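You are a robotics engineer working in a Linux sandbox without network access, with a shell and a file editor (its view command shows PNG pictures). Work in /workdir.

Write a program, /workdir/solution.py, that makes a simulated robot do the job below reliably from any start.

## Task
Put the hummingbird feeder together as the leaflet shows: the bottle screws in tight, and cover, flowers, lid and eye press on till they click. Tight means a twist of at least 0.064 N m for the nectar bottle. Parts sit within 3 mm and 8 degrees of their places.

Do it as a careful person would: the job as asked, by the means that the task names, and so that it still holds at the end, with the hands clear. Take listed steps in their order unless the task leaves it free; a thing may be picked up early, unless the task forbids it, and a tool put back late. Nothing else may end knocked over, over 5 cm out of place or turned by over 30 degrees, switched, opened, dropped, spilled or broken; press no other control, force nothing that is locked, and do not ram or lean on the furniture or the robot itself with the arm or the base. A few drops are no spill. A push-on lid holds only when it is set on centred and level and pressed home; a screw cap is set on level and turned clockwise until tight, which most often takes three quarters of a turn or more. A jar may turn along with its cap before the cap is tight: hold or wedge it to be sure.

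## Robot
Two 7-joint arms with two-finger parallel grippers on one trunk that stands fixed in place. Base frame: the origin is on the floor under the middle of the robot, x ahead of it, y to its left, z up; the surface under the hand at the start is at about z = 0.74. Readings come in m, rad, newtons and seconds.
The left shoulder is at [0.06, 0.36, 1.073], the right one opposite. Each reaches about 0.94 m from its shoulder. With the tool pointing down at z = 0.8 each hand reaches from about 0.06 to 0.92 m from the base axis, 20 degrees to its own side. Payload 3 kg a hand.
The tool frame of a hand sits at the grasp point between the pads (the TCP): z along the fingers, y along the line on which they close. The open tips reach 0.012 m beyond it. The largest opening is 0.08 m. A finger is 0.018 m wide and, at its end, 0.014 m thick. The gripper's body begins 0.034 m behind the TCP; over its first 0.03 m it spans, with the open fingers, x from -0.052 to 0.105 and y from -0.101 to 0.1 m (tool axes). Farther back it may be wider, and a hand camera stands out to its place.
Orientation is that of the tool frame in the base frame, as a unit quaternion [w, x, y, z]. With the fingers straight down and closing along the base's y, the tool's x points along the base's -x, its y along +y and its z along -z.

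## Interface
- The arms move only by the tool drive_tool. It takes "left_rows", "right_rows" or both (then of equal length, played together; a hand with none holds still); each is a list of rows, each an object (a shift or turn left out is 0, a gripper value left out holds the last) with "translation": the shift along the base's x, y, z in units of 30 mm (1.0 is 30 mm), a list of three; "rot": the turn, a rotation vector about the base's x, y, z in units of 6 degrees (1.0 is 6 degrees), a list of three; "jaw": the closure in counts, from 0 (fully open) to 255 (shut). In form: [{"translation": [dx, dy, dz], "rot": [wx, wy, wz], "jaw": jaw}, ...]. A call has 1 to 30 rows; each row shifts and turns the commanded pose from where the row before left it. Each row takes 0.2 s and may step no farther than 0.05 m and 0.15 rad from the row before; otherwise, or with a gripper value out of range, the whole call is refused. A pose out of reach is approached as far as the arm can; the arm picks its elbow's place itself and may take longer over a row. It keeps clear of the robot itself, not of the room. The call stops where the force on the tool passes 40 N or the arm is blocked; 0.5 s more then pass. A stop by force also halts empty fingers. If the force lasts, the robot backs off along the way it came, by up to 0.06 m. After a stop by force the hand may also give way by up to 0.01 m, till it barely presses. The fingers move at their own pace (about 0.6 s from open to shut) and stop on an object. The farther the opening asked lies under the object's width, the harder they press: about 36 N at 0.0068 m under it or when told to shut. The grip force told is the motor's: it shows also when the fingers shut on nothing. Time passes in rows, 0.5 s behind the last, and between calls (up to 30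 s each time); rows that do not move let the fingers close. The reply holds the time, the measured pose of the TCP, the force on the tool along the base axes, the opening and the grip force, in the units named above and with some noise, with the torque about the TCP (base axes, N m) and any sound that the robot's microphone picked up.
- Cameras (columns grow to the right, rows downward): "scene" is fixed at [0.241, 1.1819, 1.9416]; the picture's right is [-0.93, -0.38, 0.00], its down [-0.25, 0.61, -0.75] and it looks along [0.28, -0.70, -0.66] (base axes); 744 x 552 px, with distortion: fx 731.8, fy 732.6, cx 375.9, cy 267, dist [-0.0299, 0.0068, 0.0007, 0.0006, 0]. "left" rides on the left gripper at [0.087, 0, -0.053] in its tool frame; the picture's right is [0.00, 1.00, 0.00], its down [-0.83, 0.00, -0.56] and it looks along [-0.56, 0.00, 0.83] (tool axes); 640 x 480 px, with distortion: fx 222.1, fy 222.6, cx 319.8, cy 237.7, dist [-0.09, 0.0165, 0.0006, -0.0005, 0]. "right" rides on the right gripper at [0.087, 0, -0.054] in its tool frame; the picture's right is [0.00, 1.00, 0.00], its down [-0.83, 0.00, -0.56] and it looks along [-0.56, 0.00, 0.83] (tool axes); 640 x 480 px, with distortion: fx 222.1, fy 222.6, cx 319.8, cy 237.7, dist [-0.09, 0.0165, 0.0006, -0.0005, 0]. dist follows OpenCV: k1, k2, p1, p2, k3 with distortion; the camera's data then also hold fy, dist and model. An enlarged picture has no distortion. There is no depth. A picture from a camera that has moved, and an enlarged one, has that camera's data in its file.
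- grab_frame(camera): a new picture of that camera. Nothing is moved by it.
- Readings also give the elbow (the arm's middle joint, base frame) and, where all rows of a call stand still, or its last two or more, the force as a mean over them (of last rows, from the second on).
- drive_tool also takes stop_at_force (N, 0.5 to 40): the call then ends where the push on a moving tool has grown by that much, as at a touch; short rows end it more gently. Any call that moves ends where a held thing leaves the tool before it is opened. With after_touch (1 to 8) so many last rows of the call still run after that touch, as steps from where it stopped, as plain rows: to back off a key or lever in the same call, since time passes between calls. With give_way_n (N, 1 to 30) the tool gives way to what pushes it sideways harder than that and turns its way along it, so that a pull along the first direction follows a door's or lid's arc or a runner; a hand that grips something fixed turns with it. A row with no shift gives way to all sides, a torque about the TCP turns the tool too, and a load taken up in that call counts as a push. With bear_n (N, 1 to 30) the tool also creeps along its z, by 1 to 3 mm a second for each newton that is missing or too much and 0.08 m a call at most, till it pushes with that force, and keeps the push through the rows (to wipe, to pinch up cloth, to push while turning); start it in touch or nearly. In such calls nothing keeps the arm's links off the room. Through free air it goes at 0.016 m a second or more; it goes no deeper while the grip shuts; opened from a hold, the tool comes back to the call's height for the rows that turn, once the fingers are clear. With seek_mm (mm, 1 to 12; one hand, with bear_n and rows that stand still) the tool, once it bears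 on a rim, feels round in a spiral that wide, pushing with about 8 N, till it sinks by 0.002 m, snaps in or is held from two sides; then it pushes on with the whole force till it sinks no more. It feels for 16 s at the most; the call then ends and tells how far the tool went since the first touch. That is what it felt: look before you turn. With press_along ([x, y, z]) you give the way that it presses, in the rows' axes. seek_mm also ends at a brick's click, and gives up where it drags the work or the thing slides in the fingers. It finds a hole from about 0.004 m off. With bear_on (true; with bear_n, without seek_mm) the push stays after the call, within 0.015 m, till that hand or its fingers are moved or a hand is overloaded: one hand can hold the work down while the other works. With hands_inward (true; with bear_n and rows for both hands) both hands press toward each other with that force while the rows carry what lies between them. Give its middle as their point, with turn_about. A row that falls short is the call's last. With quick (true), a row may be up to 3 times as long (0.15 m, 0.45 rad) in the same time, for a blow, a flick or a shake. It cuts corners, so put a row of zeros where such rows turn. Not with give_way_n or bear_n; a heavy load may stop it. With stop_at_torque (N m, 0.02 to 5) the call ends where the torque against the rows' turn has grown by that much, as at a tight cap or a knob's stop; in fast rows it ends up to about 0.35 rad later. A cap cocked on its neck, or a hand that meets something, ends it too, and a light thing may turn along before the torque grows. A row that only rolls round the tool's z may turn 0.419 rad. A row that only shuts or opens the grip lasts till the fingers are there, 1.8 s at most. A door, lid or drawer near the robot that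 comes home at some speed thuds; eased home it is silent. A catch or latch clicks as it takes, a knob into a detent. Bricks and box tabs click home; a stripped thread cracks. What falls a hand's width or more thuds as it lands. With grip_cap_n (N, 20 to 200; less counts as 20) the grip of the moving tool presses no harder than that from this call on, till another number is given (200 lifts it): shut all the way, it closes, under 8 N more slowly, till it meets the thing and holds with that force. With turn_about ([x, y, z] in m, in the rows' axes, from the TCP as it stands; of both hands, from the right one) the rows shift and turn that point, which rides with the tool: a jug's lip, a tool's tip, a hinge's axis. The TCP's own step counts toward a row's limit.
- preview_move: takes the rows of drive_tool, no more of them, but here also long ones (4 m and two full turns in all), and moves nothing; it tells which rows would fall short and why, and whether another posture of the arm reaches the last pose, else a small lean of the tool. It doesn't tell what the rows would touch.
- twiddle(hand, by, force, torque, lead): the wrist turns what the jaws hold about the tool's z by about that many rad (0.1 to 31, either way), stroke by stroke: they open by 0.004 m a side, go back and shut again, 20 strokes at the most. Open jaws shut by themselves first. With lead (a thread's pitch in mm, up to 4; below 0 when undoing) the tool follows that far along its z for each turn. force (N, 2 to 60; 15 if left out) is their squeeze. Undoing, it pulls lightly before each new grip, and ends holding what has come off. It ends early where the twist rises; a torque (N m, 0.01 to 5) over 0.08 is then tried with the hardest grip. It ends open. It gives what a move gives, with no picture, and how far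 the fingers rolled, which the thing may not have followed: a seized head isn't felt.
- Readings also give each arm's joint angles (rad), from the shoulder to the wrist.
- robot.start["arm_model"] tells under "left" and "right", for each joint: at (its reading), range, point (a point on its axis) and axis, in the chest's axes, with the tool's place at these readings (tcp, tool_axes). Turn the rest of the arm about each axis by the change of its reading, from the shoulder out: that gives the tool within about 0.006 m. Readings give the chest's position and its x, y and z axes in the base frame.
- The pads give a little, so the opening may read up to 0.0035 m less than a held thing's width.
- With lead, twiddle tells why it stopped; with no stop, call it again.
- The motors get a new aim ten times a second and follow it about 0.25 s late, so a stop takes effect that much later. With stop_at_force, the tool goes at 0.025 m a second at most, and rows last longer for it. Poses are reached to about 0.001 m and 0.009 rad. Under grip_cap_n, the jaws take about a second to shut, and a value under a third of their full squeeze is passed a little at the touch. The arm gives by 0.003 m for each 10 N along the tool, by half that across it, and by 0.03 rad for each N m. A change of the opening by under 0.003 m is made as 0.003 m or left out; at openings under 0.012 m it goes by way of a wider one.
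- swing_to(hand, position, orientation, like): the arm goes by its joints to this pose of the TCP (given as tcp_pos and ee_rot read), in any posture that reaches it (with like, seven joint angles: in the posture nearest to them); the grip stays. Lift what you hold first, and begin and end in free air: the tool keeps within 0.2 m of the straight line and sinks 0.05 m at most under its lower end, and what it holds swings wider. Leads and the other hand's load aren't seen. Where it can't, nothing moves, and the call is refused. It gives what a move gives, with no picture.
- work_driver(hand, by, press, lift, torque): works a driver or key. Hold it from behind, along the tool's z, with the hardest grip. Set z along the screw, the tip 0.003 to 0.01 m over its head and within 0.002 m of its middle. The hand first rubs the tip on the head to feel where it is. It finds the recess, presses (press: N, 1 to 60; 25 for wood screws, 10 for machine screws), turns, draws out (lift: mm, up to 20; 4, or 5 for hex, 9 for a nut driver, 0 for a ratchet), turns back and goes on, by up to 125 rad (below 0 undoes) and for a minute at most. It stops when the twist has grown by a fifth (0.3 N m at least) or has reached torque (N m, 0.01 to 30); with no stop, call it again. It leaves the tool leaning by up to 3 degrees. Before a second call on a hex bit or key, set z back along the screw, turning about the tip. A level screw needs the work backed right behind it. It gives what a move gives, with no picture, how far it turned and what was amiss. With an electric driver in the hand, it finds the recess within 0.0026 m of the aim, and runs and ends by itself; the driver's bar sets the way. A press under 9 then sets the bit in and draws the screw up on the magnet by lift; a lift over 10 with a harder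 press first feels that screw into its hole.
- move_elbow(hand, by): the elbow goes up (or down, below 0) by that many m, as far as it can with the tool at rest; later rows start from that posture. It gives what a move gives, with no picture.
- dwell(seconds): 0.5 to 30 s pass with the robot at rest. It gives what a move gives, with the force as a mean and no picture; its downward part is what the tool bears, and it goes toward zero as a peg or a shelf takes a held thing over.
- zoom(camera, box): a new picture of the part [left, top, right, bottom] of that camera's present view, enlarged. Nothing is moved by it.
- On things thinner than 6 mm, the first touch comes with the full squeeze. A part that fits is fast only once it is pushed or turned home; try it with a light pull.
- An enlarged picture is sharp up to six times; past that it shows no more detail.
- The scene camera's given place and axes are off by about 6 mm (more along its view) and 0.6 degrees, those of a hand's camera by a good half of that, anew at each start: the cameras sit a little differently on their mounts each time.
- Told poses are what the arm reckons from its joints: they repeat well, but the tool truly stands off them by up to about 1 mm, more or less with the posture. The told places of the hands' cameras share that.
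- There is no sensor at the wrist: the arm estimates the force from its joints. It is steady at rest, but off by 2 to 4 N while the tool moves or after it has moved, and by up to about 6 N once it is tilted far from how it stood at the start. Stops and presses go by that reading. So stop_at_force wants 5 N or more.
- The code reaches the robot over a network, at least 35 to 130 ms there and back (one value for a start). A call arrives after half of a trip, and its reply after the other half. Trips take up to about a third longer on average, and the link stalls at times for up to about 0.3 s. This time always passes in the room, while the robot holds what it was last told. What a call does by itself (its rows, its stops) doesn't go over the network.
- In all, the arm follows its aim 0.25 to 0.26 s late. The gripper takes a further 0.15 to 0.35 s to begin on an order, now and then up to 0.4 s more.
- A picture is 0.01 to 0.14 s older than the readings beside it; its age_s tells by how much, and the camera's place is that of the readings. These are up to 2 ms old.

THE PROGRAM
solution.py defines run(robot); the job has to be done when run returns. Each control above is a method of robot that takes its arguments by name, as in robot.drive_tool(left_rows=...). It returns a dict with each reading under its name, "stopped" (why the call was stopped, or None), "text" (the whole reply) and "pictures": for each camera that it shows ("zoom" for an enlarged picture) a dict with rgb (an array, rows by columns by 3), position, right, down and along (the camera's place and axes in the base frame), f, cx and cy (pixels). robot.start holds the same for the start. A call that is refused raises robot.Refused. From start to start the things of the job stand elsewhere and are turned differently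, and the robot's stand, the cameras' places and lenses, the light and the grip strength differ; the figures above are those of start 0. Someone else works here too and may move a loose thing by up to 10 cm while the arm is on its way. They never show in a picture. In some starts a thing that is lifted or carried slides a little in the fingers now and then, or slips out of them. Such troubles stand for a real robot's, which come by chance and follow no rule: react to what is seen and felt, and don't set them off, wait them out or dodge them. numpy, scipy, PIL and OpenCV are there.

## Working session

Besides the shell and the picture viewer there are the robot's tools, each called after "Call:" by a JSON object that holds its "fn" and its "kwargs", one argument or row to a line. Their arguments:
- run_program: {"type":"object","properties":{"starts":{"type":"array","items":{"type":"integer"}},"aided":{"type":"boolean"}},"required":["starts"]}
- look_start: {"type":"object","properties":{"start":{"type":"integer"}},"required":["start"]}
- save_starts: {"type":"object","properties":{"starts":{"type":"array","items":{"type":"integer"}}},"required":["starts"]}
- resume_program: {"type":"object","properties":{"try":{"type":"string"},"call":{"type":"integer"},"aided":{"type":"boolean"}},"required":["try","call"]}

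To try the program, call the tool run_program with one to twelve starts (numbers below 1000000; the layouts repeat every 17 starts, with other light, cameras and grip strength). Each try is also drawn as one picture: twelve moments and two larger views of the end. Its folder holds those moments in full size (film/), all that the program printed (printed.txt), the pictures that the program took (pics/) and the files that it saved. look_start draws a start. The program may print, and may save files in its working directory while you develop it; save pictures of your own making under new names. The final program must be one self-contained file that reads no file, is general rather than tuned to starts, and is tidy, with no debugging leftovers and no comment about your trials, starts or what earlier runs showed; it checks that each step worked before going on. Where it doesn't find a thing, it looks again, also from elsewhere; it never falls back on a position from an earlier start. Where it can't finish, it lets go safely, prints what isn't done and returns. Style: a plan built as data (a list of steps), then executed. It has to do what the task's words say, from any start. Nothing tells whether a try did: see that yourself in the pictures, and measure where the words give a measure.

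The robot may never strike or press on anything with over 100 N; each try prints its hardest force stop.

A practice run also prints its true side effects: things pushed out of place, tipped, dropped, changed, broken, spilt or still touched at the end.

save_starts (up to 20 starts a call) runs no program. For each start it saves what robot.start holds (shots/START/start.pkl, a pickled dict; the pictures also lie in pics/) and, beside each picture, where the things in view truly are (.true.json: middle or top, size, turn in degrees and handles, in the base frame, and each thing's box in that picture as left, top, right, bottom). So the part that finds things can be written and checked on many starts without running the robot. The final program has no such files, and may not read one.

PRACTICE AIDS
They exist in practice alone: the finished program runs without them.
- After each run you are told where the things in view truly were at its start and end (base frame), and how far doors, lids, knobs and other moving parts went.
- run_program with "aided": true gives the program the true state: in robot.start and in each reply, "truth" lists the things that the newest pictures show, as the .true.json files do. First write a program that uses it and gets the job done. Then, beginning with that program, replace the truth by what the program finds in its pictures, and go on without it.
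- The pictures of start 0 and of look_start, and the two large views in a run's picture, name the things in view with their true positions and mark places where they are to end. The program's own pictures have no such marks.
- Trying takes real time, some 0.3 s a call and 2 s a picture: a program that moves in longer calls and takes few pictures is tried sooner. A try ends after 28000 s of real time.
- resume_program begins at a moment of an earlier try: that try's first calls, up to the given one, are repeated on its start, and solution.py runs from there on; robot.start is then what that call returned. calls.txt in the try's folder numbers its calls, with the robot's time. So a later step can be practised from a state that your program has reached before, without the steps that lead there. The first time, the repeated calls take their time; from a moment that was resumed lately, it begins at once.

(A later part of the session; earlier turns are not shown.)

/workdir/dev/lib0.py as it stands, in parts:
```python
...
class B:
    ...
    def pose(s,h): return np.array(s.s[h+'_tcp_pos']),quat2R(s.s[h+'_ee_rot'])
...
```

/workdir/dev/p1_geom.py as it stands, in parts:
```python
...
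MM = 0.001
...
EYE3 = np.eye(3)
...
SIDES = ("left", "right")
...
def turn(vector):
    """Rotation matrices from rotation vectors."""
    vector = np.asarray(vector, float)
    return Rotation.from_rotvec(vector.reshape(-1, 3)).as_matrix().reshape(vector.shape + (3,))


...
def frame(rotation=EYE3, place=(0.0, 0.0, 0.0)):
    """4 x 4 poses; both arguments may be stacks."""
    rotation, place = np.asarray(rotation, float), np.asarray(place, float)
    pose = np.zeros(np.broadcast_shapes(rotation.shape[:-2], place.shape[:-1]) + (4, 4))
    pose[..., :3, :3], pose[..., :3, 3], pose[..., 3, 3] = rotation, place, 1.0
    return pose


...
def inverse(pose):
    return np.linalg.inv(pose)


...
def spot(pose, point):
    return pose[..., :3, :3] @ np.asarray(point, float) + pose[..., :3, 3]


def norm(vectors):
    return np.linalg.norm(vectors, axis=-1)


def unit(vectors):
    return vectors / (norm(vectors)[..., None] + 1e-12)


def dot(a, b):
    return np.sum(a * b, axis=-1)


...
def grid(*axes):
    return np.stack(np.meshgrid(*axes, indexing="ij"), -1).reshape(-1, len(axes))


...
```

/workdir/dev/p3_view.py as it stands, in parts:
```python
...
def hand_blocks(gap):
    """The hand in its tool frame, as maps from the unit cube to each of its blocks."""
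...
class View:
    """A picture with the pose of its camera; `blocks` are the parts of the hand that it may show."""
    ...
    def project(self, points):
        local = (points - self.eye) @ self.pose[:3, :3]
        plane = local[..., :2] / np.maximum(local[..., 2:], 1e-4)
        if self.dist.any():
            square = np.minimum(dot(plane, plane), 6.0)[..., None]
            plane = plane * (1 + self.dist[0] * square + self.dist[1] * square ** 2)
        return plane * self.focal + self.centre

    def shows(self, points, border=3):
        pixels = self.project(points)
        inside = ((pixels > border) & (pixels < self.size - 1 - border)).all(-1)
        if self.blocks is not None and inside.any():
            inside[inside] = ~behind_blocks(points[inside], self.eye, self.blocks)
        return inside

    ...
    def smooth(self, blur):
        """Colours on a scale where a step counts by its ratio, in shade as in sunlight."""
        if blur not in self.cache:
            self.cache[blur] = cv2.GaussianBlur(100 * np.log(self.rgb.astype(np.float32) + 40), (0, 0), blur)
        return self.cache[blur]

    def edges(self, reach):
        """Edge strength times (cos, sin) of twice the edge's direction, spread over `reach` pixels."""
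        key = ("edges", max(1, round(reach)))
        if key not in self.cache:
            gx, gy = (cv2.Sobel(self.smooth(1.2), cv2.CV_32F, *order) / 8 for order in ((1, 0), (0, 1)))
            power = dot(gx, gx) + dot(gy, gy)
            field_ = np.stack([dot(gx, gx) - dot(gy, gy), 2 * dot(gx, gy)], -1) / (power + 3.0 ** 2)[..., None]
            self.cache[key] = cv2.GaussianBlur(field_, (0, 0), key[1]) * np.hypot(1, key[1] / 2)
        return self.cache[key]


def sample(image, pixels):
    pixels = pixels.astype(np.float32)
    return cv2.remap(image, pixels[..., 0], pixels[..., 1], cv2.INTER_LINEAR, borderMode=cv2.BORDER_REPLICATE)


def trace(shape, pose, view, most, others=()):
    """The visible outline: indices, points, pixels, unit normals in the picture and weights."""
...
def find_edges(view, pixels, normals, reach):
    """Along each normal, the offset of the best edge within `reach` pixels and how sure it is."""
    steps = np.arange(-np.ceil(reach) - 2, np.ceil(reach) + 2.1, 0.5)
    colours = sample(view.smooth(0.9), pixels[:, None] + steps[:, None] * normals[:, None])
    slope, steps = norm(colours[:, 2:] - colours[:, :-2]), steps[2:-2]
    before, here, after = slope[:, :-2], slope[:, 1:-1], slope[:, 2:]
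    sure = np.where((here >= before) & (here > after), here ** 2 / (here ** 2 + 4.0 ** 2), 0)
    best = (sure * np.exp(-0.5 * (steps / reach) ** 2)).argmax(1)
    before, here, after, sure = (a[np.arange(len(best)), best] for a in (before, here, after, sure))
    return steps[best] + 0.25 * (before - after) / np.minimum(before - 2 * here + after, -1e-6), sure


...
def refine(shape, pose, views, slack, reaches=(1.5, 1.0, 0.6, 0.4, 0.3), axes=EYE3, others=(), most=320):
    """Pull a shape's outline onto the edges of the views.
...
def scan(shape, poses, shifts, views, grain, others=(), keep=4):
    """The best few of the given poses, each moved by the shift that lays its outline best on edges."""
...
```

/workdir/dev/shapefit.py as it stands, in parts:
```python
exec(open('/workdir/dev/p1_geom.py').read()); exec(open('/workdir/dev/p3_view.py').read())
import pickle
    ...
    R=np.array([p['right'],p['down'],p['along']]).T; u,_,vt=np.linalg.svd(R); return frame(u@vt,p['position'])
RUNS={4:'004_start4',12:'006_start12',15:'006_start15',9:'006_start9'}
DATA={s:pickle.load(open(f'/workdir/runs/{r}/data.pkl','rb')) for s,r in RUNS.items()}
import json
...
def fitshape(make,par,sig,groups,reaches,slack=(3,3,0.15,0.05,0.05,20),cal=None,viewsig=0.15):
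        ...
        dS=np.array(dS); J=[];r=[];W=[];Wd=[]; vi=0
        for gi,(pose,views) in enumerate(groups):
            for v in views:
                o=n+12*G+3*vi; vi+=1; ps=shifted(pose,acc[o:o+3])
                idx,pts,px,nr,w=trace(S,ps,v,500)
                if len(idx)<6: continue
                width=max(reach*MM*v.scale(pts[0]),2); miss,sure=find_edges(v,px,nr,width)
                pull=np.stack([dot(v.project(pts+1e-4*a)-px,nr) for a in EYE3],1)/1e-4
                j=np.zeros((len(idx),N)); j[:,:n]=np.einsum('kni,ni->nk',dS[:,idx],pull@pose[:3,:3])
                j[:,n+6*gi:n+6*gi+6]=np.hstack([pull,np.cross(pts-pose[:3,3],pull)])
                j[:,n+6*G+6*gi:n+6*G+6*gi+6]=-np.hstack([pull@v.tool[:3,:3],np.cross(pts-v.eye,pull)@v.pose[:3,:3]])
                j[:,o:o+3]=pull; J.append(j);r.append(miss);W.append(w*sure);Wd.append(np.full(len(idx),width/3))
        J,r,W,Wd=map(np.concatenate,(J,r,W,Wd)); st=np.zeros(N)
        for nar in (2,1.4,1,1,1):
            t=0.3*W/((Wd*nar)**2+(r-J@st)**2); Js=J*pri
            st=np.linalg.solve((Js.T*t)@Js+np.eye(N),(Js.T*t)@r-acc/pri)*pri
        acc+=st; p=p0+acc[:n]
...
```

Call:
{"fn": "run_program", "kwargs": {
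  "starts": [31,32,33],
  "aided": true
}}

```text
start 31: the program ran to its end; ended at 29 s after 37 calls; force stops 0; side effects: none; picture: runs/019_start31/film.png
truly, at the start (base frame, m): feeder basin middle [0.687, -0.024, 0.754], turned 8.0 degrees; float valve middle [0.771, 0.19, 0.751], turned 117.0 degrees; feeder cover middle [0.788, 0.311, 0.757], turned 114.0 degrees; feeder flower middle [0.565, -0.408, 0.752], turned -100.0 degrees; feeder flower middle [0.707, -0.393, 0.752], turned 14.0 degrees; feeder flower middle [0.593, 0.112, 0.752], turned -8.0 degrees; feeder flower middle [0.587, -0.205, 0.752], turned 32.0 degrees; feeder flower middle [0.55, -0.128, 0.752], turned -119.0 degrees; nectar bottle middle [0.86, -0.034, 0.766], turned -1.0 degrees; bottle lid middle [0.653, 0.288, 0.751], turned 57.0 degrees; hanging eye middle [0.773, -0.35, 0.747], turned 150.0 degrees; parts board middle [0.67, -0.255, 0.751], turned -90.0 degrees; parts board middle [0.82, -0.225, 0.751], turned -90.0 degrees
truly, at the end (base frame, m): feeder basin middle [0.687, -0.024, 0.754], turned 8.0 degrees; float valve middle [0.771, 0.19, 0.751], turned 117.0 degrees; feeder cover middle [0.788, 0.311, 0.757], turned 114.0 degrees; feeder flower middle [0.565, -0.408, 0.752], turned -100.0 degrees; feeder flower middle [0.707, -0.393, 0.752], turned 14.0 degrees; feeder flower middle [0.593, 0.112, 0.752], turned -8.0 degrees; feeder flower middle [0.587, -0.205, 0.752], turned 32.0 degrees; feeder flower middle [0.55, -0.128, 0.752], turned -119.0 degrees; nectar bottle middle [0.86, -0.034, 0.766], turned -1.0 degrees; bottle lid middle [0.653, 0.288, 0.751], turned 57.0 degrees; hanging eye middle [0.773, -0.35, 0.747], turned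 150.0 degrees; parts board middle [0.67, -0.255, 0.751], turned -90.0 degrees

start 32: the program ran to its end; ended at 29 s after 37 calls; force stops 0; side effects: none; picture: runs/019_start32/film.png
truly, at the start (base frame, m): feeder basin middle [0.634, 0.12, 0.754], turned 178.0 degrees; float valve middle [0.677, 0.405, 0.751], turned 37.0 degrees; feeder cover middle [0.766, 0.294, 0.757], turned 88.0 degrees; feeder flower middle [0.611, -0.029, 0.752], turned 47.0 degrees; feeder flower middle [0.689, -0.281, 0.752], turned -99.0 degrees; feeder flower middle [0.562, -0.176, 0.752], turned 152.0 degrees; feeder flower middle [0.856, 0.049, 0.752], turned -164.0 degrees; feeder flower middle [0.576, -0.271, 0.752], turned 172.0 degrees; nectar bottle middle [0.825, -0.257, 0.766], turned -18.0 degrees; bottle lid middle [0.826, 0.13, 0.751], turned -39.0 degrees; hanging eye middle [0.733, -0.034, 0.747], turned -144.0 degrees; parts board middle [0.67, -0.155, 0.751], turned -90.0 degrees; parts board middle [0.82, -0.125, 0.751], turned -90.0 degrees
truly, at the end (base frame, m): feeder basin middle [0.634, 0.12, 0.754], turned 178.0 degrees; float valve middle [0.677, 0.405, 0.751], turned 37.0 degrees; feeder cover middle [0.766, 0.294, 0.757], turned 88.0 degrees; feeder flower middle [0.611, -0.029, 0.752], turned 47.0 degrees; feeder flower middle [0.689, -0.281, 0.752], turned -99.0 degrees; feeder flower middle [0.562, -0.176, 0.752], turned 152.0 degrees; feeder flower middle [0.856, 0.049, 0.752], turned -164.0 degrees; feeder flower middle [0.576, -0.271, 0.752], turned 172.0 degrees; nectar bottle middle [0.825, -0.257, 0.766], turned -18.0 degrees; bottle lid middle [0.826, 0.13, 0.751], turned -39.0 degrees; hanging eye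 middle [0.733, -0.034, 0.747], turned -144.0 degrees

start 33: the program ran to its end; ended at 31 s after 37 calls; force stops 0; side effects: none; picture: runs/019_start33/film.png
truly, at the start (base frame, m): feeder basin middle [0.666, 0.067, 0.754], turned -4.0 degrees; float valve middle [0.834, -0.001, 0.751], turned 158.0 degrees; feeder cover middle [0.781, 0.273, 0.757], turned 122.0 degrees; feeder flower middle [0.567, -0.059, 0.752], turned -36.0 degrees; feeder flower middle [0.546, -0.182, 0.75], turned -40.0 degrees; feeder flower middle [0.745, -0.158, 0.752], turned -168.0 degrees; feeder flower middle [0.555, -0.123, 0.752], turned -82.0 degrees; feeder flower middle [0.741, -0.285, 0.752], turned 170.0 degrees; nectar bottle middle [0.841, 0.085, 0.766], turned 160.0 degrees; bottle lid middle [0.643, 0.316, 0.751], turned 63.0 degrees; hanging eye middle [0.8, -0.209, 0.747], turned 96.0 degrees; parts board middle [0.67, -0.155, 0.751], turned -90.0 degrees; parts board middle [0.82, -0.125, 0.751], turned -90.0 degrees
truly, at the end (base frame, m): feeder basin middle [0.666, 0.067, 0.754], turned -4.0 degrees; float valve middle [0.834, -0.001, 0.751], turned 158.0 degrees; feeder cover middle [0.781, 0.273, 0.757], turned 122.0 degrees; feeder flower middle [0.567, -0.059, 0.752], turned -36.0 degrees; feeder flower middle [0.546, -0.182, 0.75], turned -40.0 degrees; feeder flower middle [0.745, -0.158, 0.752], turned -168.0 degrees; feeder flower middle [0.555, -0.123, 0.752], turned -82.0 degrees; feeder flower middle [0.741, -0.285, 0.752], turned 170.0 degrees; nectar bottle middle [0.841, 0.085, 0.766], turned 160.0 degrees; bottle lid middle [0.643, 0.316, 0.751], turned 63.0 degrees; hanging eye middle [0.8, -0.209,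 0.747], turned 96.0 degrees
```

```bash
cd /workdir && cat > dev/sdata.py <<'EOF'
import glob,pickle,json
SRUNS={int(r.split('start')[-1]):r for r in glob.glob('/workdir/runs/01[789]_start*')}
def quat2R(q): return Rotation.from_quat([q[1],q[2],q[3],q[0]]).as_matrix()
def campose(p):
    R=np.array([p['right'],p['down'],p['along']]).T; u,_,vt=np.linalg.svd(R); return frame(u@vt,p['position'])
def load(s,tags=None):
    D=[d for d in pickle.load(open(SRUNS[s]+'/data.pkl','rb')) if tags is None or d['tag'] in tags]
    for d in D:
        d['pic']['rgb']=cv2.imdecode(np.frombuffer(d['pic'].pop('jpg'),np.uint8),1)
        d['tool']=frame(quat2R(d['rot']),d['tcp'])
    return D
def truths(s):
    o={}
    for d in pickle.load(open(SRUNS[s]+'/data.pkl','rb')):
        for t in d['truth'] or []: o[(t['name'],tuple(t['centre']))]=t
    return list(o.values())
def montage(ims,cols,w,out='/tmp/a.png'):
    ims=[cv2.resize(im,(w,w*ims[0].shape[0]//ims[0].shape[1]),interpolation=cv2.INTER_AREA) for im in ims]
    while len(ims)%cols: ims.append(ims[0]*0)
    cv2.imwrite(out,np.vstack([np.hstack(ims[i:i+cols]) for i in range(0,len(ims),cols)])[...,::-1])
EOF
cat > /tmp/t1.py <<'EOF'
for f in ('p1_geom','p3_view','sdata'): exec(open(f'/workdir/dev/{f}.py').read())
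ims=[]
xs,ys=np.arange(1.2,0.4,-0.002),np.arange(0.72,-0.72,-0.002)
P=grid(xs,ys,[0.745]).reshape(len(xs),len(ys),3)
for s in sorted(SRUNS,key=lambda s:s%17):
    best=np.full(P.shape[:2],1e9); im=np.zeros(P.shape,np.uint8)
    for d in load(s,['wide']):
        v=View(d['pic'],campose(d['pic']),d['tool']@hand_blocks(0.08)[:7]); ok=v.shows(P.reshape(-1,3)).reshape(P.shape[:2])
        dist=np.where(ok,norm(P-v.eye),2e9); c=sample(v.rgb,v.project(P)); im[dist<best]=c[dist<best]; best=np.minimum(best,dist)
    cv2.putText(im,str(s%17),(5,25),0,0.9,(255,255,0),2); ims.append(im)
montage(ims,4,480)
print([t for t in truths(0) if 'board' in t['name']][0], sorted({t['name'] for s in SRUNS for t in truths(s)}))
EOF
python3 /tmp/t1.py
```

```text
{'name': 'parts board', 'centre': [0.651, -0.146, 0.751], 'size': [0.17, 0.11, 0.022], 'yaw': -100.0, 'tilt': 0, 'foot_top_z': [0.74, 0.762]} ['bottle lid', 'feeder basin', 'feeder cover', 'feeder flower', 'float valve', 'hanging eye', 'leaflet', 'nectar bottle', 'parts board']
```

View /tmp/a.png

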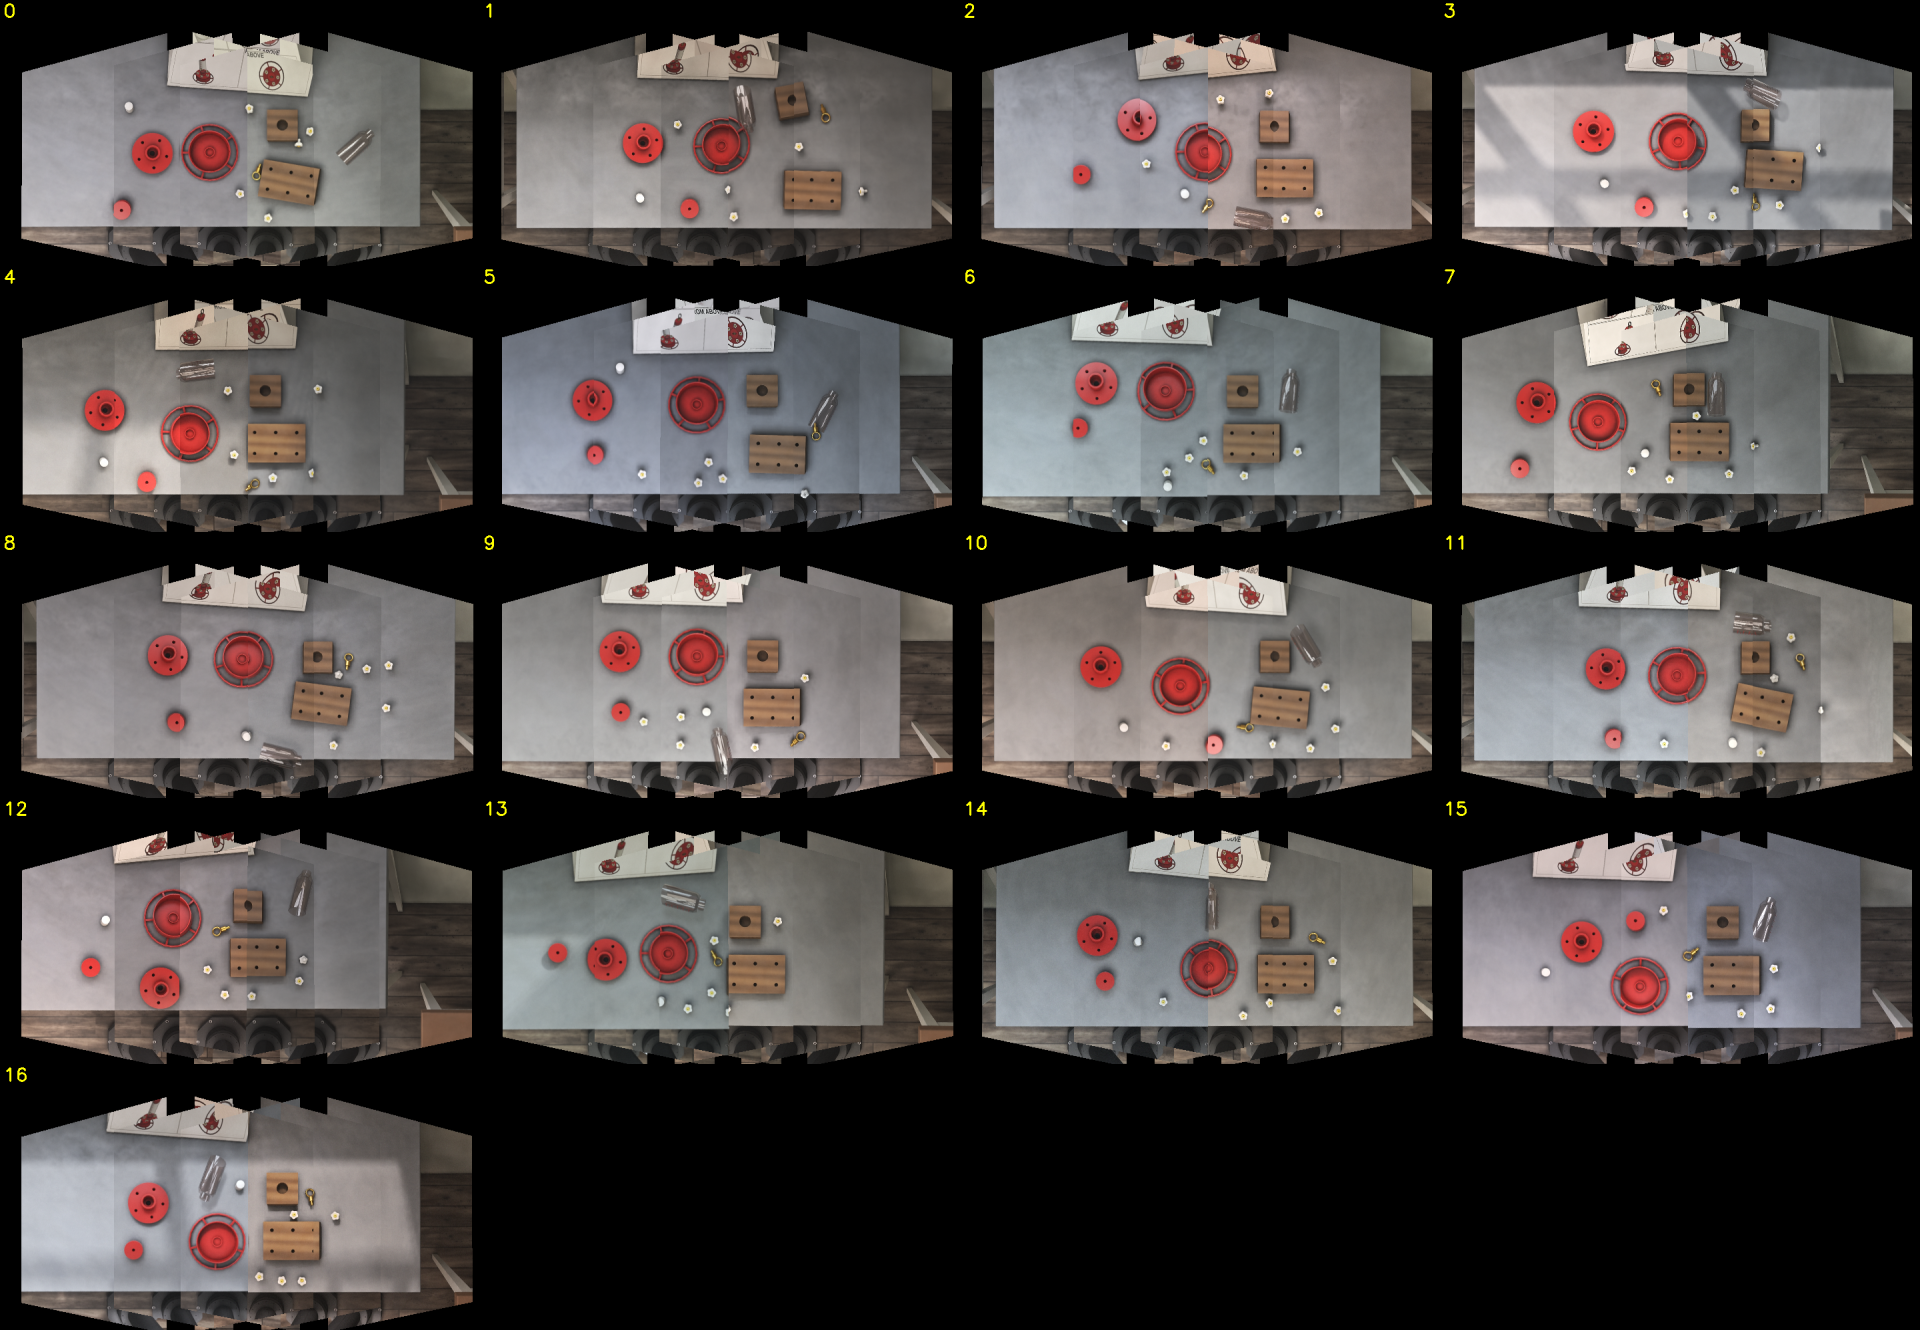

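```bash
cd /workdir && cat > /tmp/t2.py <<'EOF'
for f in ('p1_geom','p3_view','sdata'): exec(open(f'/workdir/dev/{f}.py').read())
ims=[]
for s,k in ((0,1),(22,3),(30,2)):
    d=load(s,['fing'])[k]; ims.append(cv2.resize(d['pic']['rgb'][130:400],None,fx=2.5,fy=2.5,interpolation=cv2.INTER_CUBIC)); print(d['pic']['f'],d['pic']['cy'],d['gap'])
montage(ims,1,1600)
EOF
python3 /tmp/t2.py
```

```text
303.4 102.4 0.0799
306.0 99.1 0.08
305.3 99.9 0.08
```

View /tmp/a.png

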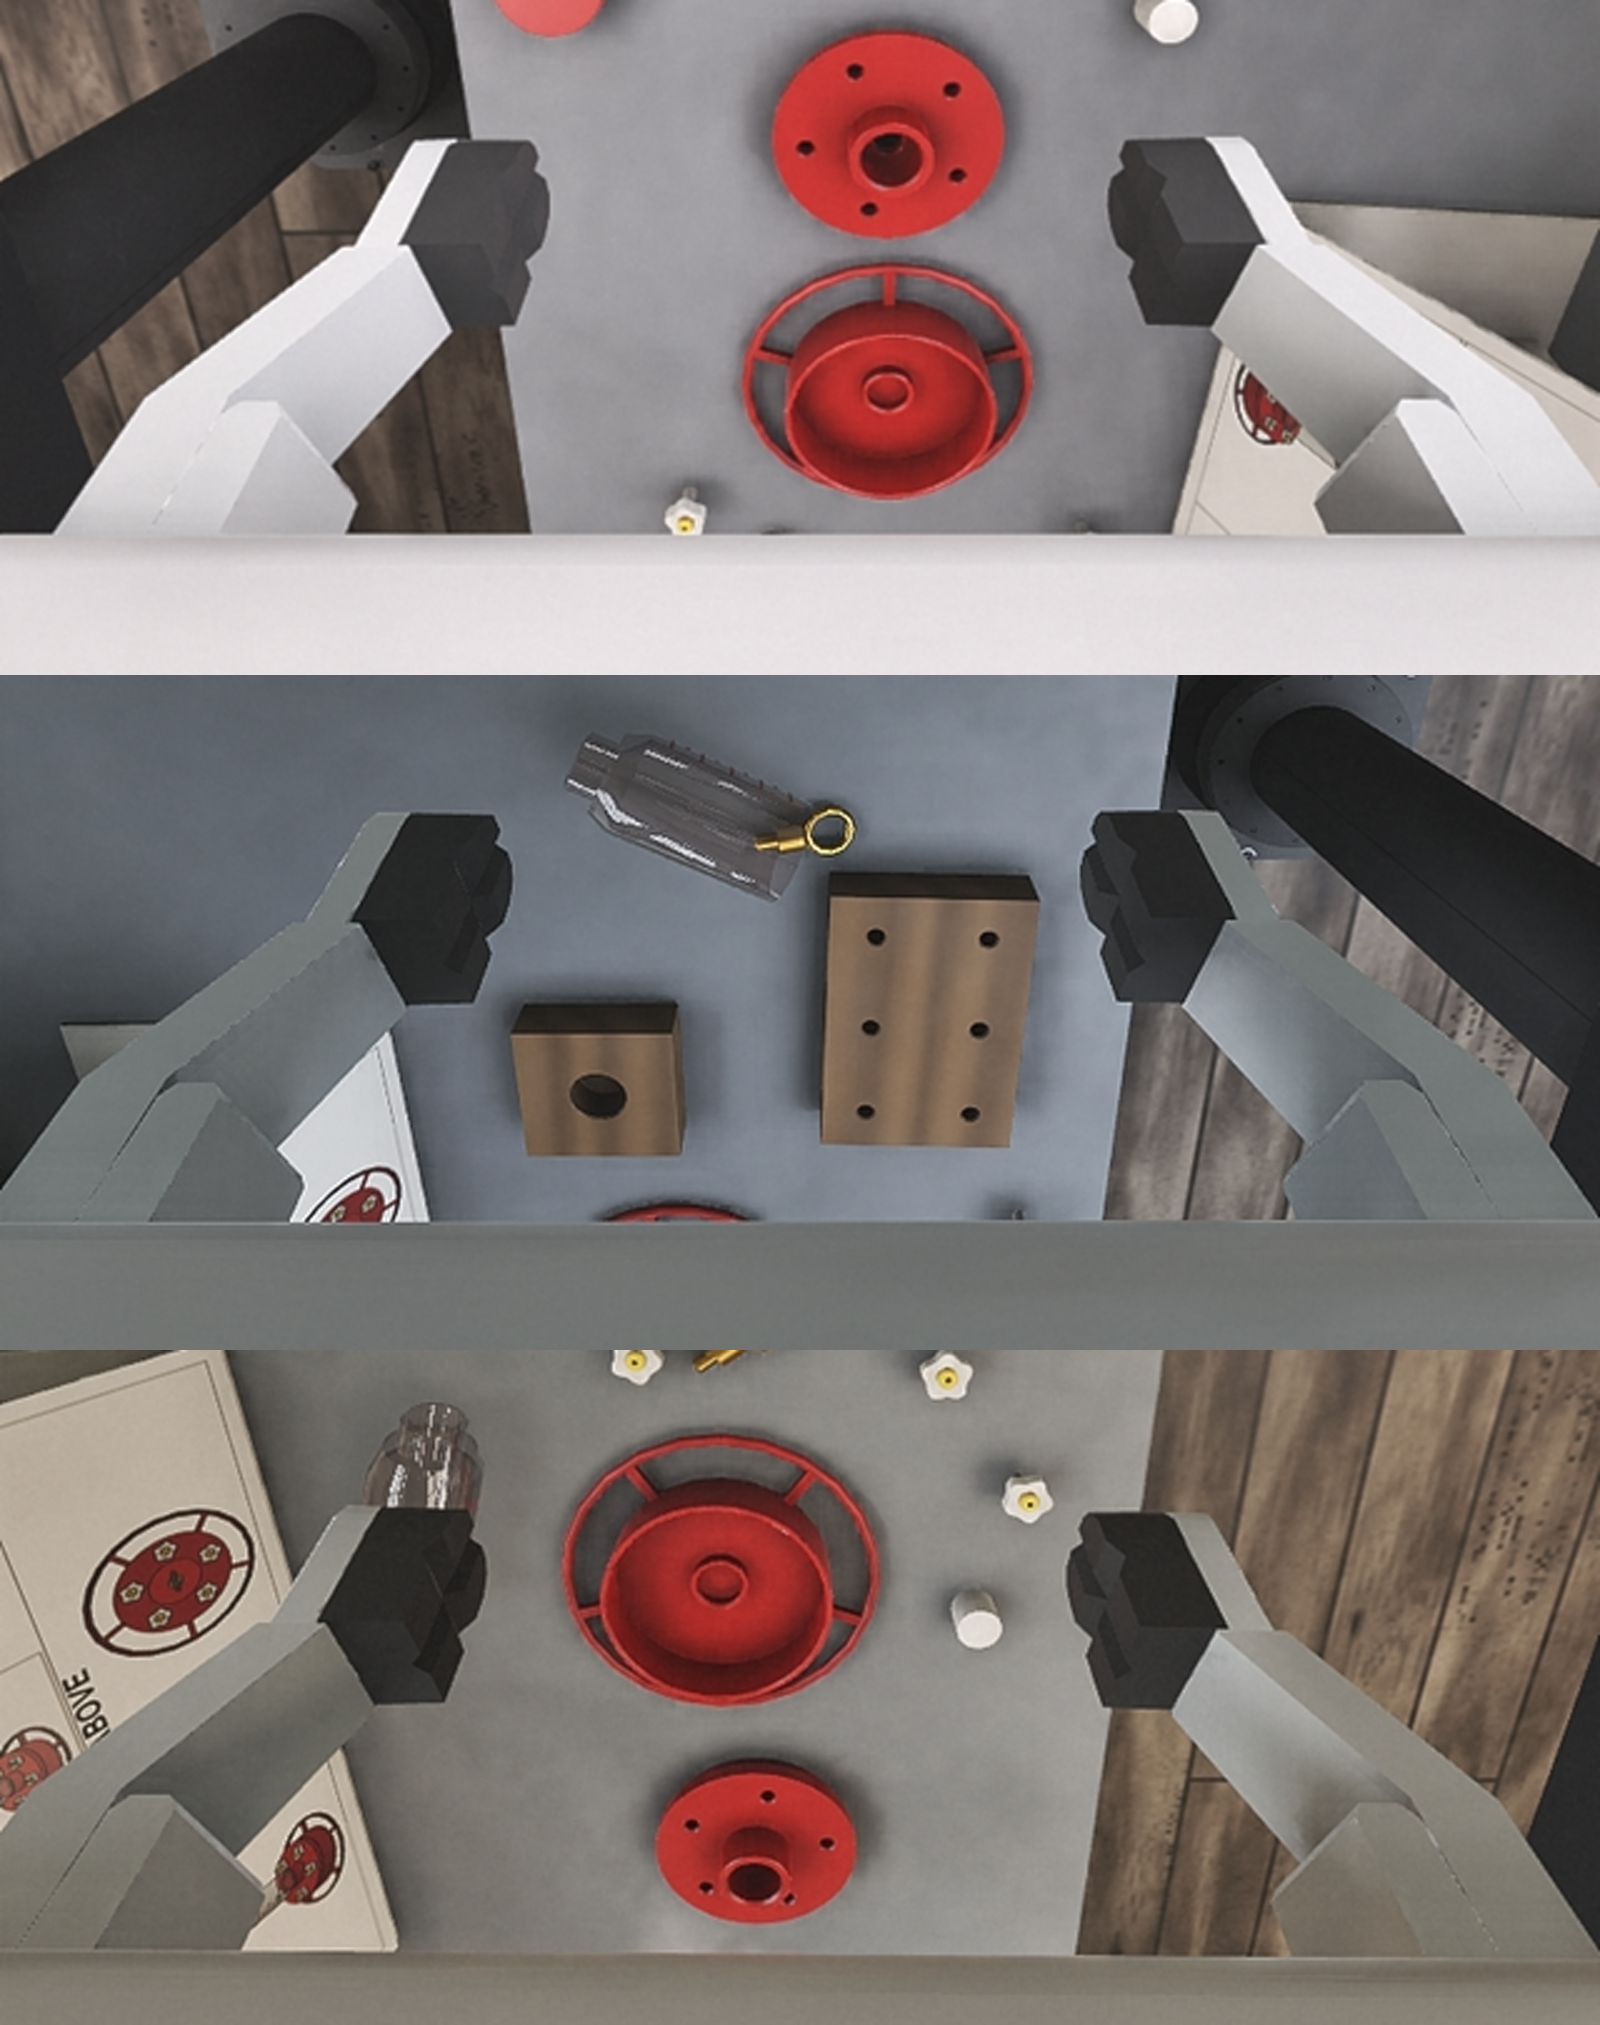

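```bash
cd /workdir && cat > dev/m8.py <<'EOF'
for f in ('p1_geom','p3_view','sdata'): exec(open(f'/workdir/dev/{f}.py').read())
np.set_printoptions(precision=2,suppress=True,linewidth=170)
class Wire:
    def __init__(self, edges):
        share=np.linspace(0.12,0.88,9)[:,None]
        self.points=(edges[:,:1]+share*(edges[:,1:]-edges[:,:1])).reshape(-1,3)
        self.tangents=unit(edges[:,1]-edges[:,0]).repeat(9,0); self.middle=np.zeros(3)
    def outline(self,eye,most): return np.arange(len(self.points)),np.ones(len(self.points),bool)
cams=[]
def local(d): return View(d['pic'],inverse(d['tool'])@campose(d['pic']))
for s in sorted(SRUNS):
    D=load(s,['fing'])
    for h in SIDES:
        cams.append([(local(d),0.08) for d in D if d['hand']==h]); cams[-1][0][0].name=(s,h)
for r in ('004_start4','006_start12','006_start15','006_start9','007_start2'):
    D=[d for d in pickle.load(open(f'/workdir/runs/{r}/data.pkl','rb')) if d['tag']=='fing']
    for d in D: d['tool']=frame(quat2R(d['rot']),d['tcp'])
    cams.append([(local(d),0.08 if d['gap']>0.079 else d['gap']) for d in D][::-1]); cams[-1][0][0].name=r
v=[c for c in cams if c[0][0].name==(30,'right')][0][0][0]
# right finger px, left finger px, assumed x
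PX=dict(T=((1092,163),(462,158),9),A=((1168,163),(385,157),9),B=((1225,278),(322,268),9.5),F=((1226,281),(321,272),9),E=((1174,358),(372,353),-8.7),D=((1102,357),(445,352),-8.7),
 K=((1086,296),(463,290),-8),O=((1214,166),(340,160),9),I=((1272,281),(270,273),10),J=((1492,432),(36,418),10.5),L=((1590,565),(-62,550),10.5),H=((1312,490),(218,490),-10),
 M=((1355,455),(170,447),10),N=((1272,555),(262,545),-8),G=((1425,463),(118,447),10.5),P=((1068,205),(484,200),3),Q=((1068,240),(484,236),-2))
SEG=['TA','AB','FE','ED','DK','PQ','OI','IJ','JL','EH','MN','FG']; STEREO=['TA','AB','FE','ED','OI','IJ','EH','FG']
V={}
for n,(a,b,x) in PX.items():
    o=[]
    for q in (a,b):
        r=v.pose[:3,:3]@np.append((np.array([q[0]/2.5,q[1]/2.5+130])-0.3-v.centre)/v.focal,1); o.append((v.eye+r*(x*MM-v.eye[0])/r[0])/MM)
    V[n]=np.array([x,(o[0][1]-o[1][1])/2-40,(o[0][2]+o[1][2])/2])
print({k:v.round(1).tolist() for k,v in V.items()})
p0=np.concatenate([np.array([[V[a],V[b]] for a,b in SEG]).ravel(),[17,-35.2]])
def edges(p,gap):
    e=p[:-2].reshape(-1,2,3)+[0,gap*500,0]
    body=[[[p[-2],a,p[-1]],[p[-2],a+30,p[-1]]] for a in (-45,-15,15)]
    return np.concatenate([e,e*[1,-1,1],body])*MM
def mask(gap): return np.repeat([gap>0.07 or s in STEREO for s in SEG]*2+[True]*3,9)
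fix=[]
W=Wire(edges(p0,0.08))
for c in cams:
    vs=[v for v,g in c if g>0.07]
    P=scan(W,[np.eye(4)],grid(*[np.arange(-7,7.1,1)*MM]*3),vs,1*MM,keep=1)[0]
    m=refine(W,P,vs,(3,3,3,.3,.3,.3),(1.5,1,0.7,0.5)); fix.append(m.pose)
print('mean offset',np.mean([f[:3,3] for f in fix],0)/MM,np.std([f[:3,3] for f in fix],0)/MM)
p=p0.copy(); n=len(p); sig=np.full(n,1.5); C=len(cams)
for reach in (1.2,0.9,0.7,0.6,0.5,0.5,0.4,0.4,0.4,0.4):
    J=[];r=[];w=[];wd=[];sid=[]
    for ci,c in enumerate(cams):
        for v,g in c:
            W=Wire(edges(p,g)); idx,pts,px,nr,_=trace(W,fix[ci],v,0); k=mask(g)[idx]; idx,pts,px,nr=idx[k],pts[k],px[k],nr[k]
            width=max(2,reach*v.focal[0]/100); m,sure=find_edges(v,px,nr,width)
            pull=np.stack([dot(v.project(pts+1e-4*a)-px,nr) for a in EYE3],1)/1e-4
            dP=np.array([Wire(edges(p+e,g)).points[idx]-W.points[idx] for e in np.eye(n)])
            j=np.zeros((len(idx),n+6*C)); j[:,:n]=np.einsum('kni,ni->nk',dP,pull); j[:,n+6*ci:n+6*ci+6]=np.hstack([pull,np.cross(pts-v.eye,pull)])
            J.append(j);r.append(m);w.append(sure);wd.append(np.full(len(m),width/3));sid.append(idx//9)
    J,r,w,wd,sid=map(np.concatenate,(J,r,w,wd,sid))
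    acc=np.concatenate([p-p0]+[np.r_[spot(f,c[0][0].eye)-c[0][0].eye,Rotation.from_matrix(f[:3,:3]).as_rotvec()] for f,c in zip(fix,cams)])
    pri=np.concatenate([sig]+[np.repeat([2*MM,3.5e-3],3)]*C); st=np.zeros(len(pri)); Js=J*pri
    for nar in (2,1.4,1,1):
        t=w/((wd*nar)**2+(r-J@st)**2); st=np.linalg.solve((Js.T*t)@Js+np.eye(len(pri)),(Js.T*t)@r-acc/pri)*pri
    p=p+st[:n]
    for ci,c in enumerate(cams):
        s=st[n+6*ci:n+6*ci+6]; e=c[0][0].eye; fix[ci]=frame(place=e+s[:3])@frame(turn(s[3:]))@frame(place=-e)@fix[ci]
    print(reach,np.median(abs(r)).round(3),end='; ')
print()
for k,s in enumerate(SEG): print(s,p[6*k:6*k+6],[(np.median(r[sid==q]).round(2).item(),np.median(abs(r[sid==q])).round(2).item(),w[sid==q].mean().round(2).item()) for q in (k,k+len(SEG))])
print(p[-2:]); A=(acc+st)[n:].reshape(-1,6)*1000; print('mean',A.mean(0),'std',A.std(0))
pickle.dump(dict(p=p,SEG=SEG,fix={c[0][0].name:f for c,f in zip(cams,fix)}),open('/workdir/dev/wire.pkl','wb'))
EOF
time python3 dev/m8.py
```

```text
{'T': [9.0, -0.5, 8.0], 'A': [9.0, 9.2, 8.1], 'B': [9.5, 9.0, -7.3], 'F': [9.0, 9.2, -7.4], 'E': [-8.7, 9.0, -7.0], 'D': [-8.7, 0.2, -6.9], 'K': [-8.0, 0.5, 0.5], 'O': [9.0, 14.7, 7.6], 'I': [10.0, 13.8, -8.1], 'J': [10.5, 26.3, -22.7], 'L': [10.5, 26.6, -32.4], 'H': [-10.0, 19.3, -20.6], 'M': [10.0, 13.0, -24.6], 'N': [-8.0, 10.9, -26.4], 'G': [10.5, 17.8, -25.1], 'P': [3.0, -2.6, 6.2], 'Q': [-2.0, -2.1, 4.5]}
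mean offset [-0.46 -0.57  2.87] [2.62 2.32 3.75]
1.2 1.076; 0.9 0.613; 0.7 0.513; 0.6 0.471; 0.5 0.463; 0.5 0.458; 0.4 0.452; 0.4 0.44; 0.4 0.432; 0.4 0.437; 
TA [ 8.08 -0.14  9.83  8.    9.07 10.11] [(0.1, 0.29, 0.949999988079071), (0.04, 0.39, 0.949999988079071)]
AB [10.3   8.13  7.46 10.56  8.06 -8.29] [(0.03, 0.4, 0.9599999785423279), (0.03, 0.35, 0.9399999976158142)]
FE [ 8.37  6.73 -7.07 -9.43  6.75 -7.09] [(0.03, 0.36, 0.949999988079071), (0.05, 0.44, 0.9200000166893005)]
ED [-6.47  8.23 -6.85 -6.64 -0.73 -6.63] [(-0.02, 0.35, 0.8899999856948853), (0.0, 0.36, 0.8199999928474426)]
DK [-8.41 -0.22 -6.53 -7.36 -0.72  0.93] [(0.01, 0.39, 0.9399999976158142), (-0.0, 0.35, 0.9399999976158142)]
PQ [ 3.35 -0.59  9.4  -0.81 -0.63 10.67] [(-0.02, 0.42, 0.8500000238418579), (0.06, 0.52, 0.8199999928474426)]
OI [10.59 12.84  8.51 10.64 12.9  -7.7 ] [(-0.04, 0.41, 0.8899999856948853), (0.06, 0.48, 0.8500000238418579)]
IJ [ 10.97  14.43  -7.99  12.36  23.8  -24.14] [(-0.01, 0.34, 0.8299999833106995), (0.02, 0.43, 0.8700000047683716)]
JL [ 11.58  23.94 -22.67  11.5   24.04 -32.32] [(-0.01, 0.37, 0.8700000047683716), (-0.07, 0.46, 0.9300000071525574)]
EH [ -7.     6.98  -7.57  -8.07  15.18 -21.89] [(-0.02, 0.36, 0.8999999761581421), (0.02, 0.41, 0.8500000238418579)]
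MN [  9.77  10.92 -23.83  -7.65  11.41 -23.54] [(-0.14, 0.51, 0.8500000238418579), (-0.02, 0.54, 0.8100000023841858)]
FG [ 10.96   7.49  -8.64  11.9   17.66 -25.99] [(-0.01, 0.38, 0.7400000095367432), (-0.07, 0.48, 0.6100000143051147)]
[ 12.09 -32.33]
mean [ 0.69 -0.54  0.72 -0.8   0.27  0.7 ] std [2.58 2.17 3.67 3.62 3.61 2.75]
real	0m11.817s
user	0m19.278s
sys	0m1.623s
```

```bash
cd /workdir && python3 - <<'EOF'
import re
s=open('dev/p3_view.py').read()
s=s.replace('''        """Colours on a scale where a step counts by its ratio, in shade as in sunlight."""
        if blur not in self.cache:
            self.cache[blur] = cv2.GaussianBlur(100 * np.log(self.rgb.astype(np.float32) + 40), (0, 0), blur)
''','''        if blur not in self.cache:
            self.cache[blur] = cv2.GaussianBlur(self.rgb.astype(np.float32), (0, 0), blur)
''')
s=s.replace('''            gx, gy = (cv2.Sobel(self.smooth(1.2), cv2.CV_32F, *order) / 8 for order in ((1, 0), (0, 1)))
''','''            tones = 100 * np.log(self.smooth(1.2) + 40)
            gx, gy = (cv2.Sobel(tones, cv2.CV_32F, *order) / 8 for order in ((1, 0), (0, 1)))
''')
s=s.replace('''    slope, steps = norm(colours[:, 2:] - colours[:, :-2]), steps[2:-2]
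''','''    tones = 100 * colours / (colours.mean(1, keepdims=True) + 40)
    slope, steps = norm(tones[:, 2:] - tones[:, :-2]), steps[2:-2]
''')
open('dev/p3_view.py','w').write(s)
s=open('dev/m8.py').read()
s=s.replace("def local(d): return View(d['pic'],inverse(d['tool'])@campose(d['pic']))","""MO=[inverse(d['tool'])@campose(d['pic']) for s in SRUNS for d in load(s,['fing'])]
print('mount',np.mean([m[:3,3] for m in MO],0)/MM,np.std([m[:3,3] for m in MO],0)/MM,np.mean([Rotation.from_matrix(m[:3,:3]).as_euler('zyx') for m in MO],0)*1000,np.std([Rotation.from_matrix(m[:3,:3]).as_euler('zyx') for m in MO],0)*1000)
MOUNT=frame(Rotation.from_matrix([m[:3,:3] for m in MO]).mean().as_matrix(),np.mean([m[:3,3] for m in MO],0))
def local(d): return View(d['pic'],MOUNT)""")
s=s.replace("w[sid==q].mean().round(2).item()","round(float(w[sid==q].mean()),2)").replace("dict(p=p,","dict(MOUNT=MOUNT,p=p,")
open('dev/m8.py','w').write(s)
EOF
python3 dev/m8.py | tail -n +1 | cut -c1-200
```

```text
mount [ 86.77  -0.08 -53.93] [0.66 0.51 0.58] [1570.66 -597.09   -0.21] [1.21 1.23 1.38]
{'T': [9.0, -0.7, 8.3], 'A': [9.0, 8.9, 8.4], 'B': [9.5, 8.7, -6.9], 'F': [9.0, 8.9, -7.0], 'E': [-8.7, 8.8, -6.6], 'D': [-8.7, 0.0, -6.4], 'K': [-8.0, 0.3, 1.0], 'O': [9.0, 14.3, 7.9], 'I': [10.0, 13
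mean offset [-0.14 -0.43  2.26] [2.51 2.28 3.67]
1.2 0.992; 0.9 0.501; 0.7 0.308; 0.6 0.282; 0.5 0.263; 0.5 0.243; 0.4 0.215; 0.4 0.217; 0.4 0.189; 0.4 0.181; 
TA [8.71 0.   9.41 8.58 8.83 9.73] [(0.08, 0.17, 0.97), (0.03, 0.23, 0.96)]
AB [ 9.99  8.14  8.82 10.19  8.09 -6.66] [(0.03, 0.22, 0.96), (0.02, 0.15, 0.94)]
FE [10.05  6.75 -6.7  -7.07  6.74 -6.74] [(0.03, 0.13, 0.95), (-0.0, 0.16, 0.95)]
ED [-6.49  7.41 -6.71 -6.3  -1.39 -6.59] [(0.01, 0.14, 0.9), (0.01, 0.15, 0.85)]
DK [-7.66 -0.66 -6.78 -6.74 -1.17  0.56] [(-0.03, 0.15, 0.96), (-0.02, 0.17, 0.94)]
PQ [ 2.24 -0.4  10.03 -2.18 -1.18 11.11] [(0.06, 0.16, 0.97), (0.03, 0.17, 0.95)]
OI [10.18 12.85  8.81 10.29 12.9  -7.55] [(0.01, 0.21, 0.88), (0.03, 0.29, 0.86)]
IJ [ 10.58  14.28  -7.36  11.91  23.91 -23.81] [(0.0, 0.16, 0.84), (-0.02, 0.15, 0.89)]
JL [ 11.61  23.63 -23.37  11.34  23.86 -32.75] [(-0.03, 0.12, 0.87), (-0.05, 0.16, 0.97)]
EH [ -7.32   7.1   -7.43  -8.33  15.28 -21.82] [(-0.02, 0.12, 0.89), (-0.03, 0.27, 0.87)]
MN [ 10.42  10.83 -23.49  -6.91  11.21 -23.27] [(-0.05, 0.15, 0.84), (-0.05, 0.13, 0.82)]
FG [ 10.59   7.42  -8.16  11.64  17.32 -25.12] [(-0.02, 0.21, 0.74), (-0.06, 0.32, 0.59)]
[ 15.86 -34.54]
mean [ 0.97 -0.53  0.41 -1.35  0.22 -0.14] std [2.46 2.19 3.6  3.2  4.32 3.13]
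```

```bash
cd /workdir && python3 - <<'EOF'
s=open('dev/m8.py').read()
s=s.replace("[17,-35.2]])","[0,17,-35.2]])").replace("e=p[:-2].reshape(-1,2,3)+[0,gap*500,0]","e=p[:-3].reshape(-1,2,3)+[0,gap*500+(p[-3] if gap<0.01 else 0),0]")
s=s.replace("(1.2,0.9,0.7,0.6,0.5,0.5,0.4,0.4,0.4,0.4)","(1.5,1.2,1.2,1.0,0.9,0.9,0.8,0.8,0.7,0.7,0.6,0.6,0.5,0.5,0.5,0.5,0.4,0.4,0.4,0.4)").replace("print(p[-2:])","print(p[-3:])")
s=s.replace("MOUNT=frame(","M2=np.array([m[:3,3] for m in MO]).reshape(-1,2,3); print('within',(M2[:,0]-M2[:,1]).std(0)/MM/1.414)\nMOUNT=frame(")
s+="""
print(np.corrcoef(A[:34,:3].T,M2.mean(1).T)[:3,3:]); print([(c[0][0].name,[g for v,g in c]) for c in cams[34:]]); print(A[34:])
"""
open('dev/m8.py','w').write(s)
EOF
python3 dev/m8.py | tail -n +1 | cut -c1-300 | grep -v "^{"
```

```text
mount [ 86.77  -0.08 -53.93] [0.66 0.51 0.58] [1570.66 -597.09   -0.21] [1.21 1.23 1.38]
within [0.14 0.2  0.15]
mean offset [-0.14 -0.43  2.26] [2.51 2.28 3.67]
1.5 1.029; 1.2 0.434; 1.2 0.28; 1.0 0.247; 0.9 0.197; 0.9 0.179; 0.8 0.173; 0.8 0.181; 0.7 0.175; 0.7 0.176; 0.6 0.176; 0.6 0.177; 0.5 0.181; 0.5 0.191; 0.5 0.186; 0.5 0.175; 0.4 0.176; 0.4 0.176; 0.4 0.177; 0.4 0.176; 
TA [ 7.39  0.07 11.07  7.29  8.8  11.35] [(0.09, 0.21, 0.97), (-0.02, 0.28, 0.97)]
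AB [ 8.86  9.53  8.01  9.14  9.49 -7.45] [(0.04, 0.23, 0.96), (0.03, 0.17, 0.96)]
FE [ 8.61  8.1  -5.63 -8.69  8.11 -5.66] [(0.04, 0.14, 0.98), (0.0, 0.13, 0.99)]
ED [-8.35  7.16 -5.47 -7.6  -1.05 -5.63] [(0.01, 0.13, 0.9), (0.0, 0.14, 0.85)]
DK [-9.06  0.4  -6.29 -8.18 -0.13  1.09] [(-0.02, 0.17, 0.94), (-0.04, 0.16, 0.91)]
PQ [ 3.6  -0.64  7.07  0.5   1.17  4.22] [(0.05, 0.22, 0.54), (0.09, 0.31, 0.45)]
OI [ 9.11 14.36  8.76  9.16 14.45 -7.35] [(0.01, 0.2, 0.89), (0.03, 0.27, 0.89)]
IJ [  9.45  15.73  -6.1   10.71  25.31 -22.4 ] [(-0.02, 0.15, 0.85), (-0.0, 0.15, 0.89)]
JL [ 10.69  25.32 -23.4   10.39  25.57 -32.77] [(-0.06, 0.13, 0.88), (-0.05, 0.16, 0.97)]
EH [ -8.96   8.39  -6.22  -9.98  16.26 -20.  ] [(-0.01, 0.1, 0.92), (-0.01, 0.22, 0.89)]
MN [ 10.25  12.28 -22.92  -7.33  12.55 -22.76] [(-0.05, 0.14, 0.84), (-0.05, 0.13, 0.81)]
FG [  9.24   8.51  -6.44  10.66  18.79 -24.34] [(-0.04, 0.14, 0.75), (-0.04, 0.22, 0.61)]
[ -1.17  14.97 -34.31]
mean [-0.1  -0.53  0.72 -1.3   0.16 -0.03] std [2.52 2.27 3.72 3.25 3.22 2.98]
[[-0.28 -0.1  -0.42]
 [-0.17  0.14  0.12]
 [ 0.29 -0.01  0.28]]
[('004_start4', [0.08, 0.03, 0.0, 0.0]), ('006_start12', [0.08, 0.0299, 0.0, 0.0]), ('006_start15', [0.08, 0.03, 0.0, 0.0]), ('006_start9', [0.08, 0.0299, 0.0, 0.0]), ('007_start2', [0.08, 0.03, 0.0, 0.0])]
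[[-0.3   1.16 -1.78  2.17  6.26  0.49]
 [-0.57  1.32  3.61  1.   -0.27 -4.4 ]
 [-3.42  2.07  2.05  1.55 -2.19  4.76]
 [-0.37  2.81  4.54 -1.19  2.48  1.62]
 [ 2.16 -0.12 -5.97 -4.15  0.38 -3.34]]
```

```bash
cd /workdir && cat > /tmp/t3.py <<'EOF'
for f in ('p1_geom','p3_view','sdata'): exec(open(f'/workdir/dev/{f}.py').read())
out=[]
for s in (0,19,22,25,28):
    D=load(s,['wide','tile'])
    for i in (0,9):
      for k in (1,2):
        a,b=D[i]['pic'],D[i+k]['pic']; r=a['f']/b['f']
        M=np.array([[r,0,a['cx']-r*b['cx']],[0,r,a['cy']-r*b['cy']]],np.float32)
        g=lambda p:cv2.cvtColor(p['rgb'],cv2.COLOR_RGB2GRAY).astype(np.float32)
        _,M2=cv2.findTransformECC(cv2.GaussianBlur(g(b),(0,0),1.5),cv2.GaussianBlur(g(a),(0,0),0.8),M.copy(),cv2.MOTION_AFFINE,(3,100,1e-7),None,1)
        out.append(np.r_[(M2-M)@[320,240,1],r,M2[0,0]/r-1,M2[1,1]/r-1])
np.set_printoptions(precision=4,suppress=True); print(np.mean(out,0),np.std(out,0))
EOF
python3 /tmp/t3.py
```

```text
[-0.1341 -0.1766  0.5741  0.      0.0001] [0.0677 0.0472 0.0041 0.0006 0.0004]
```

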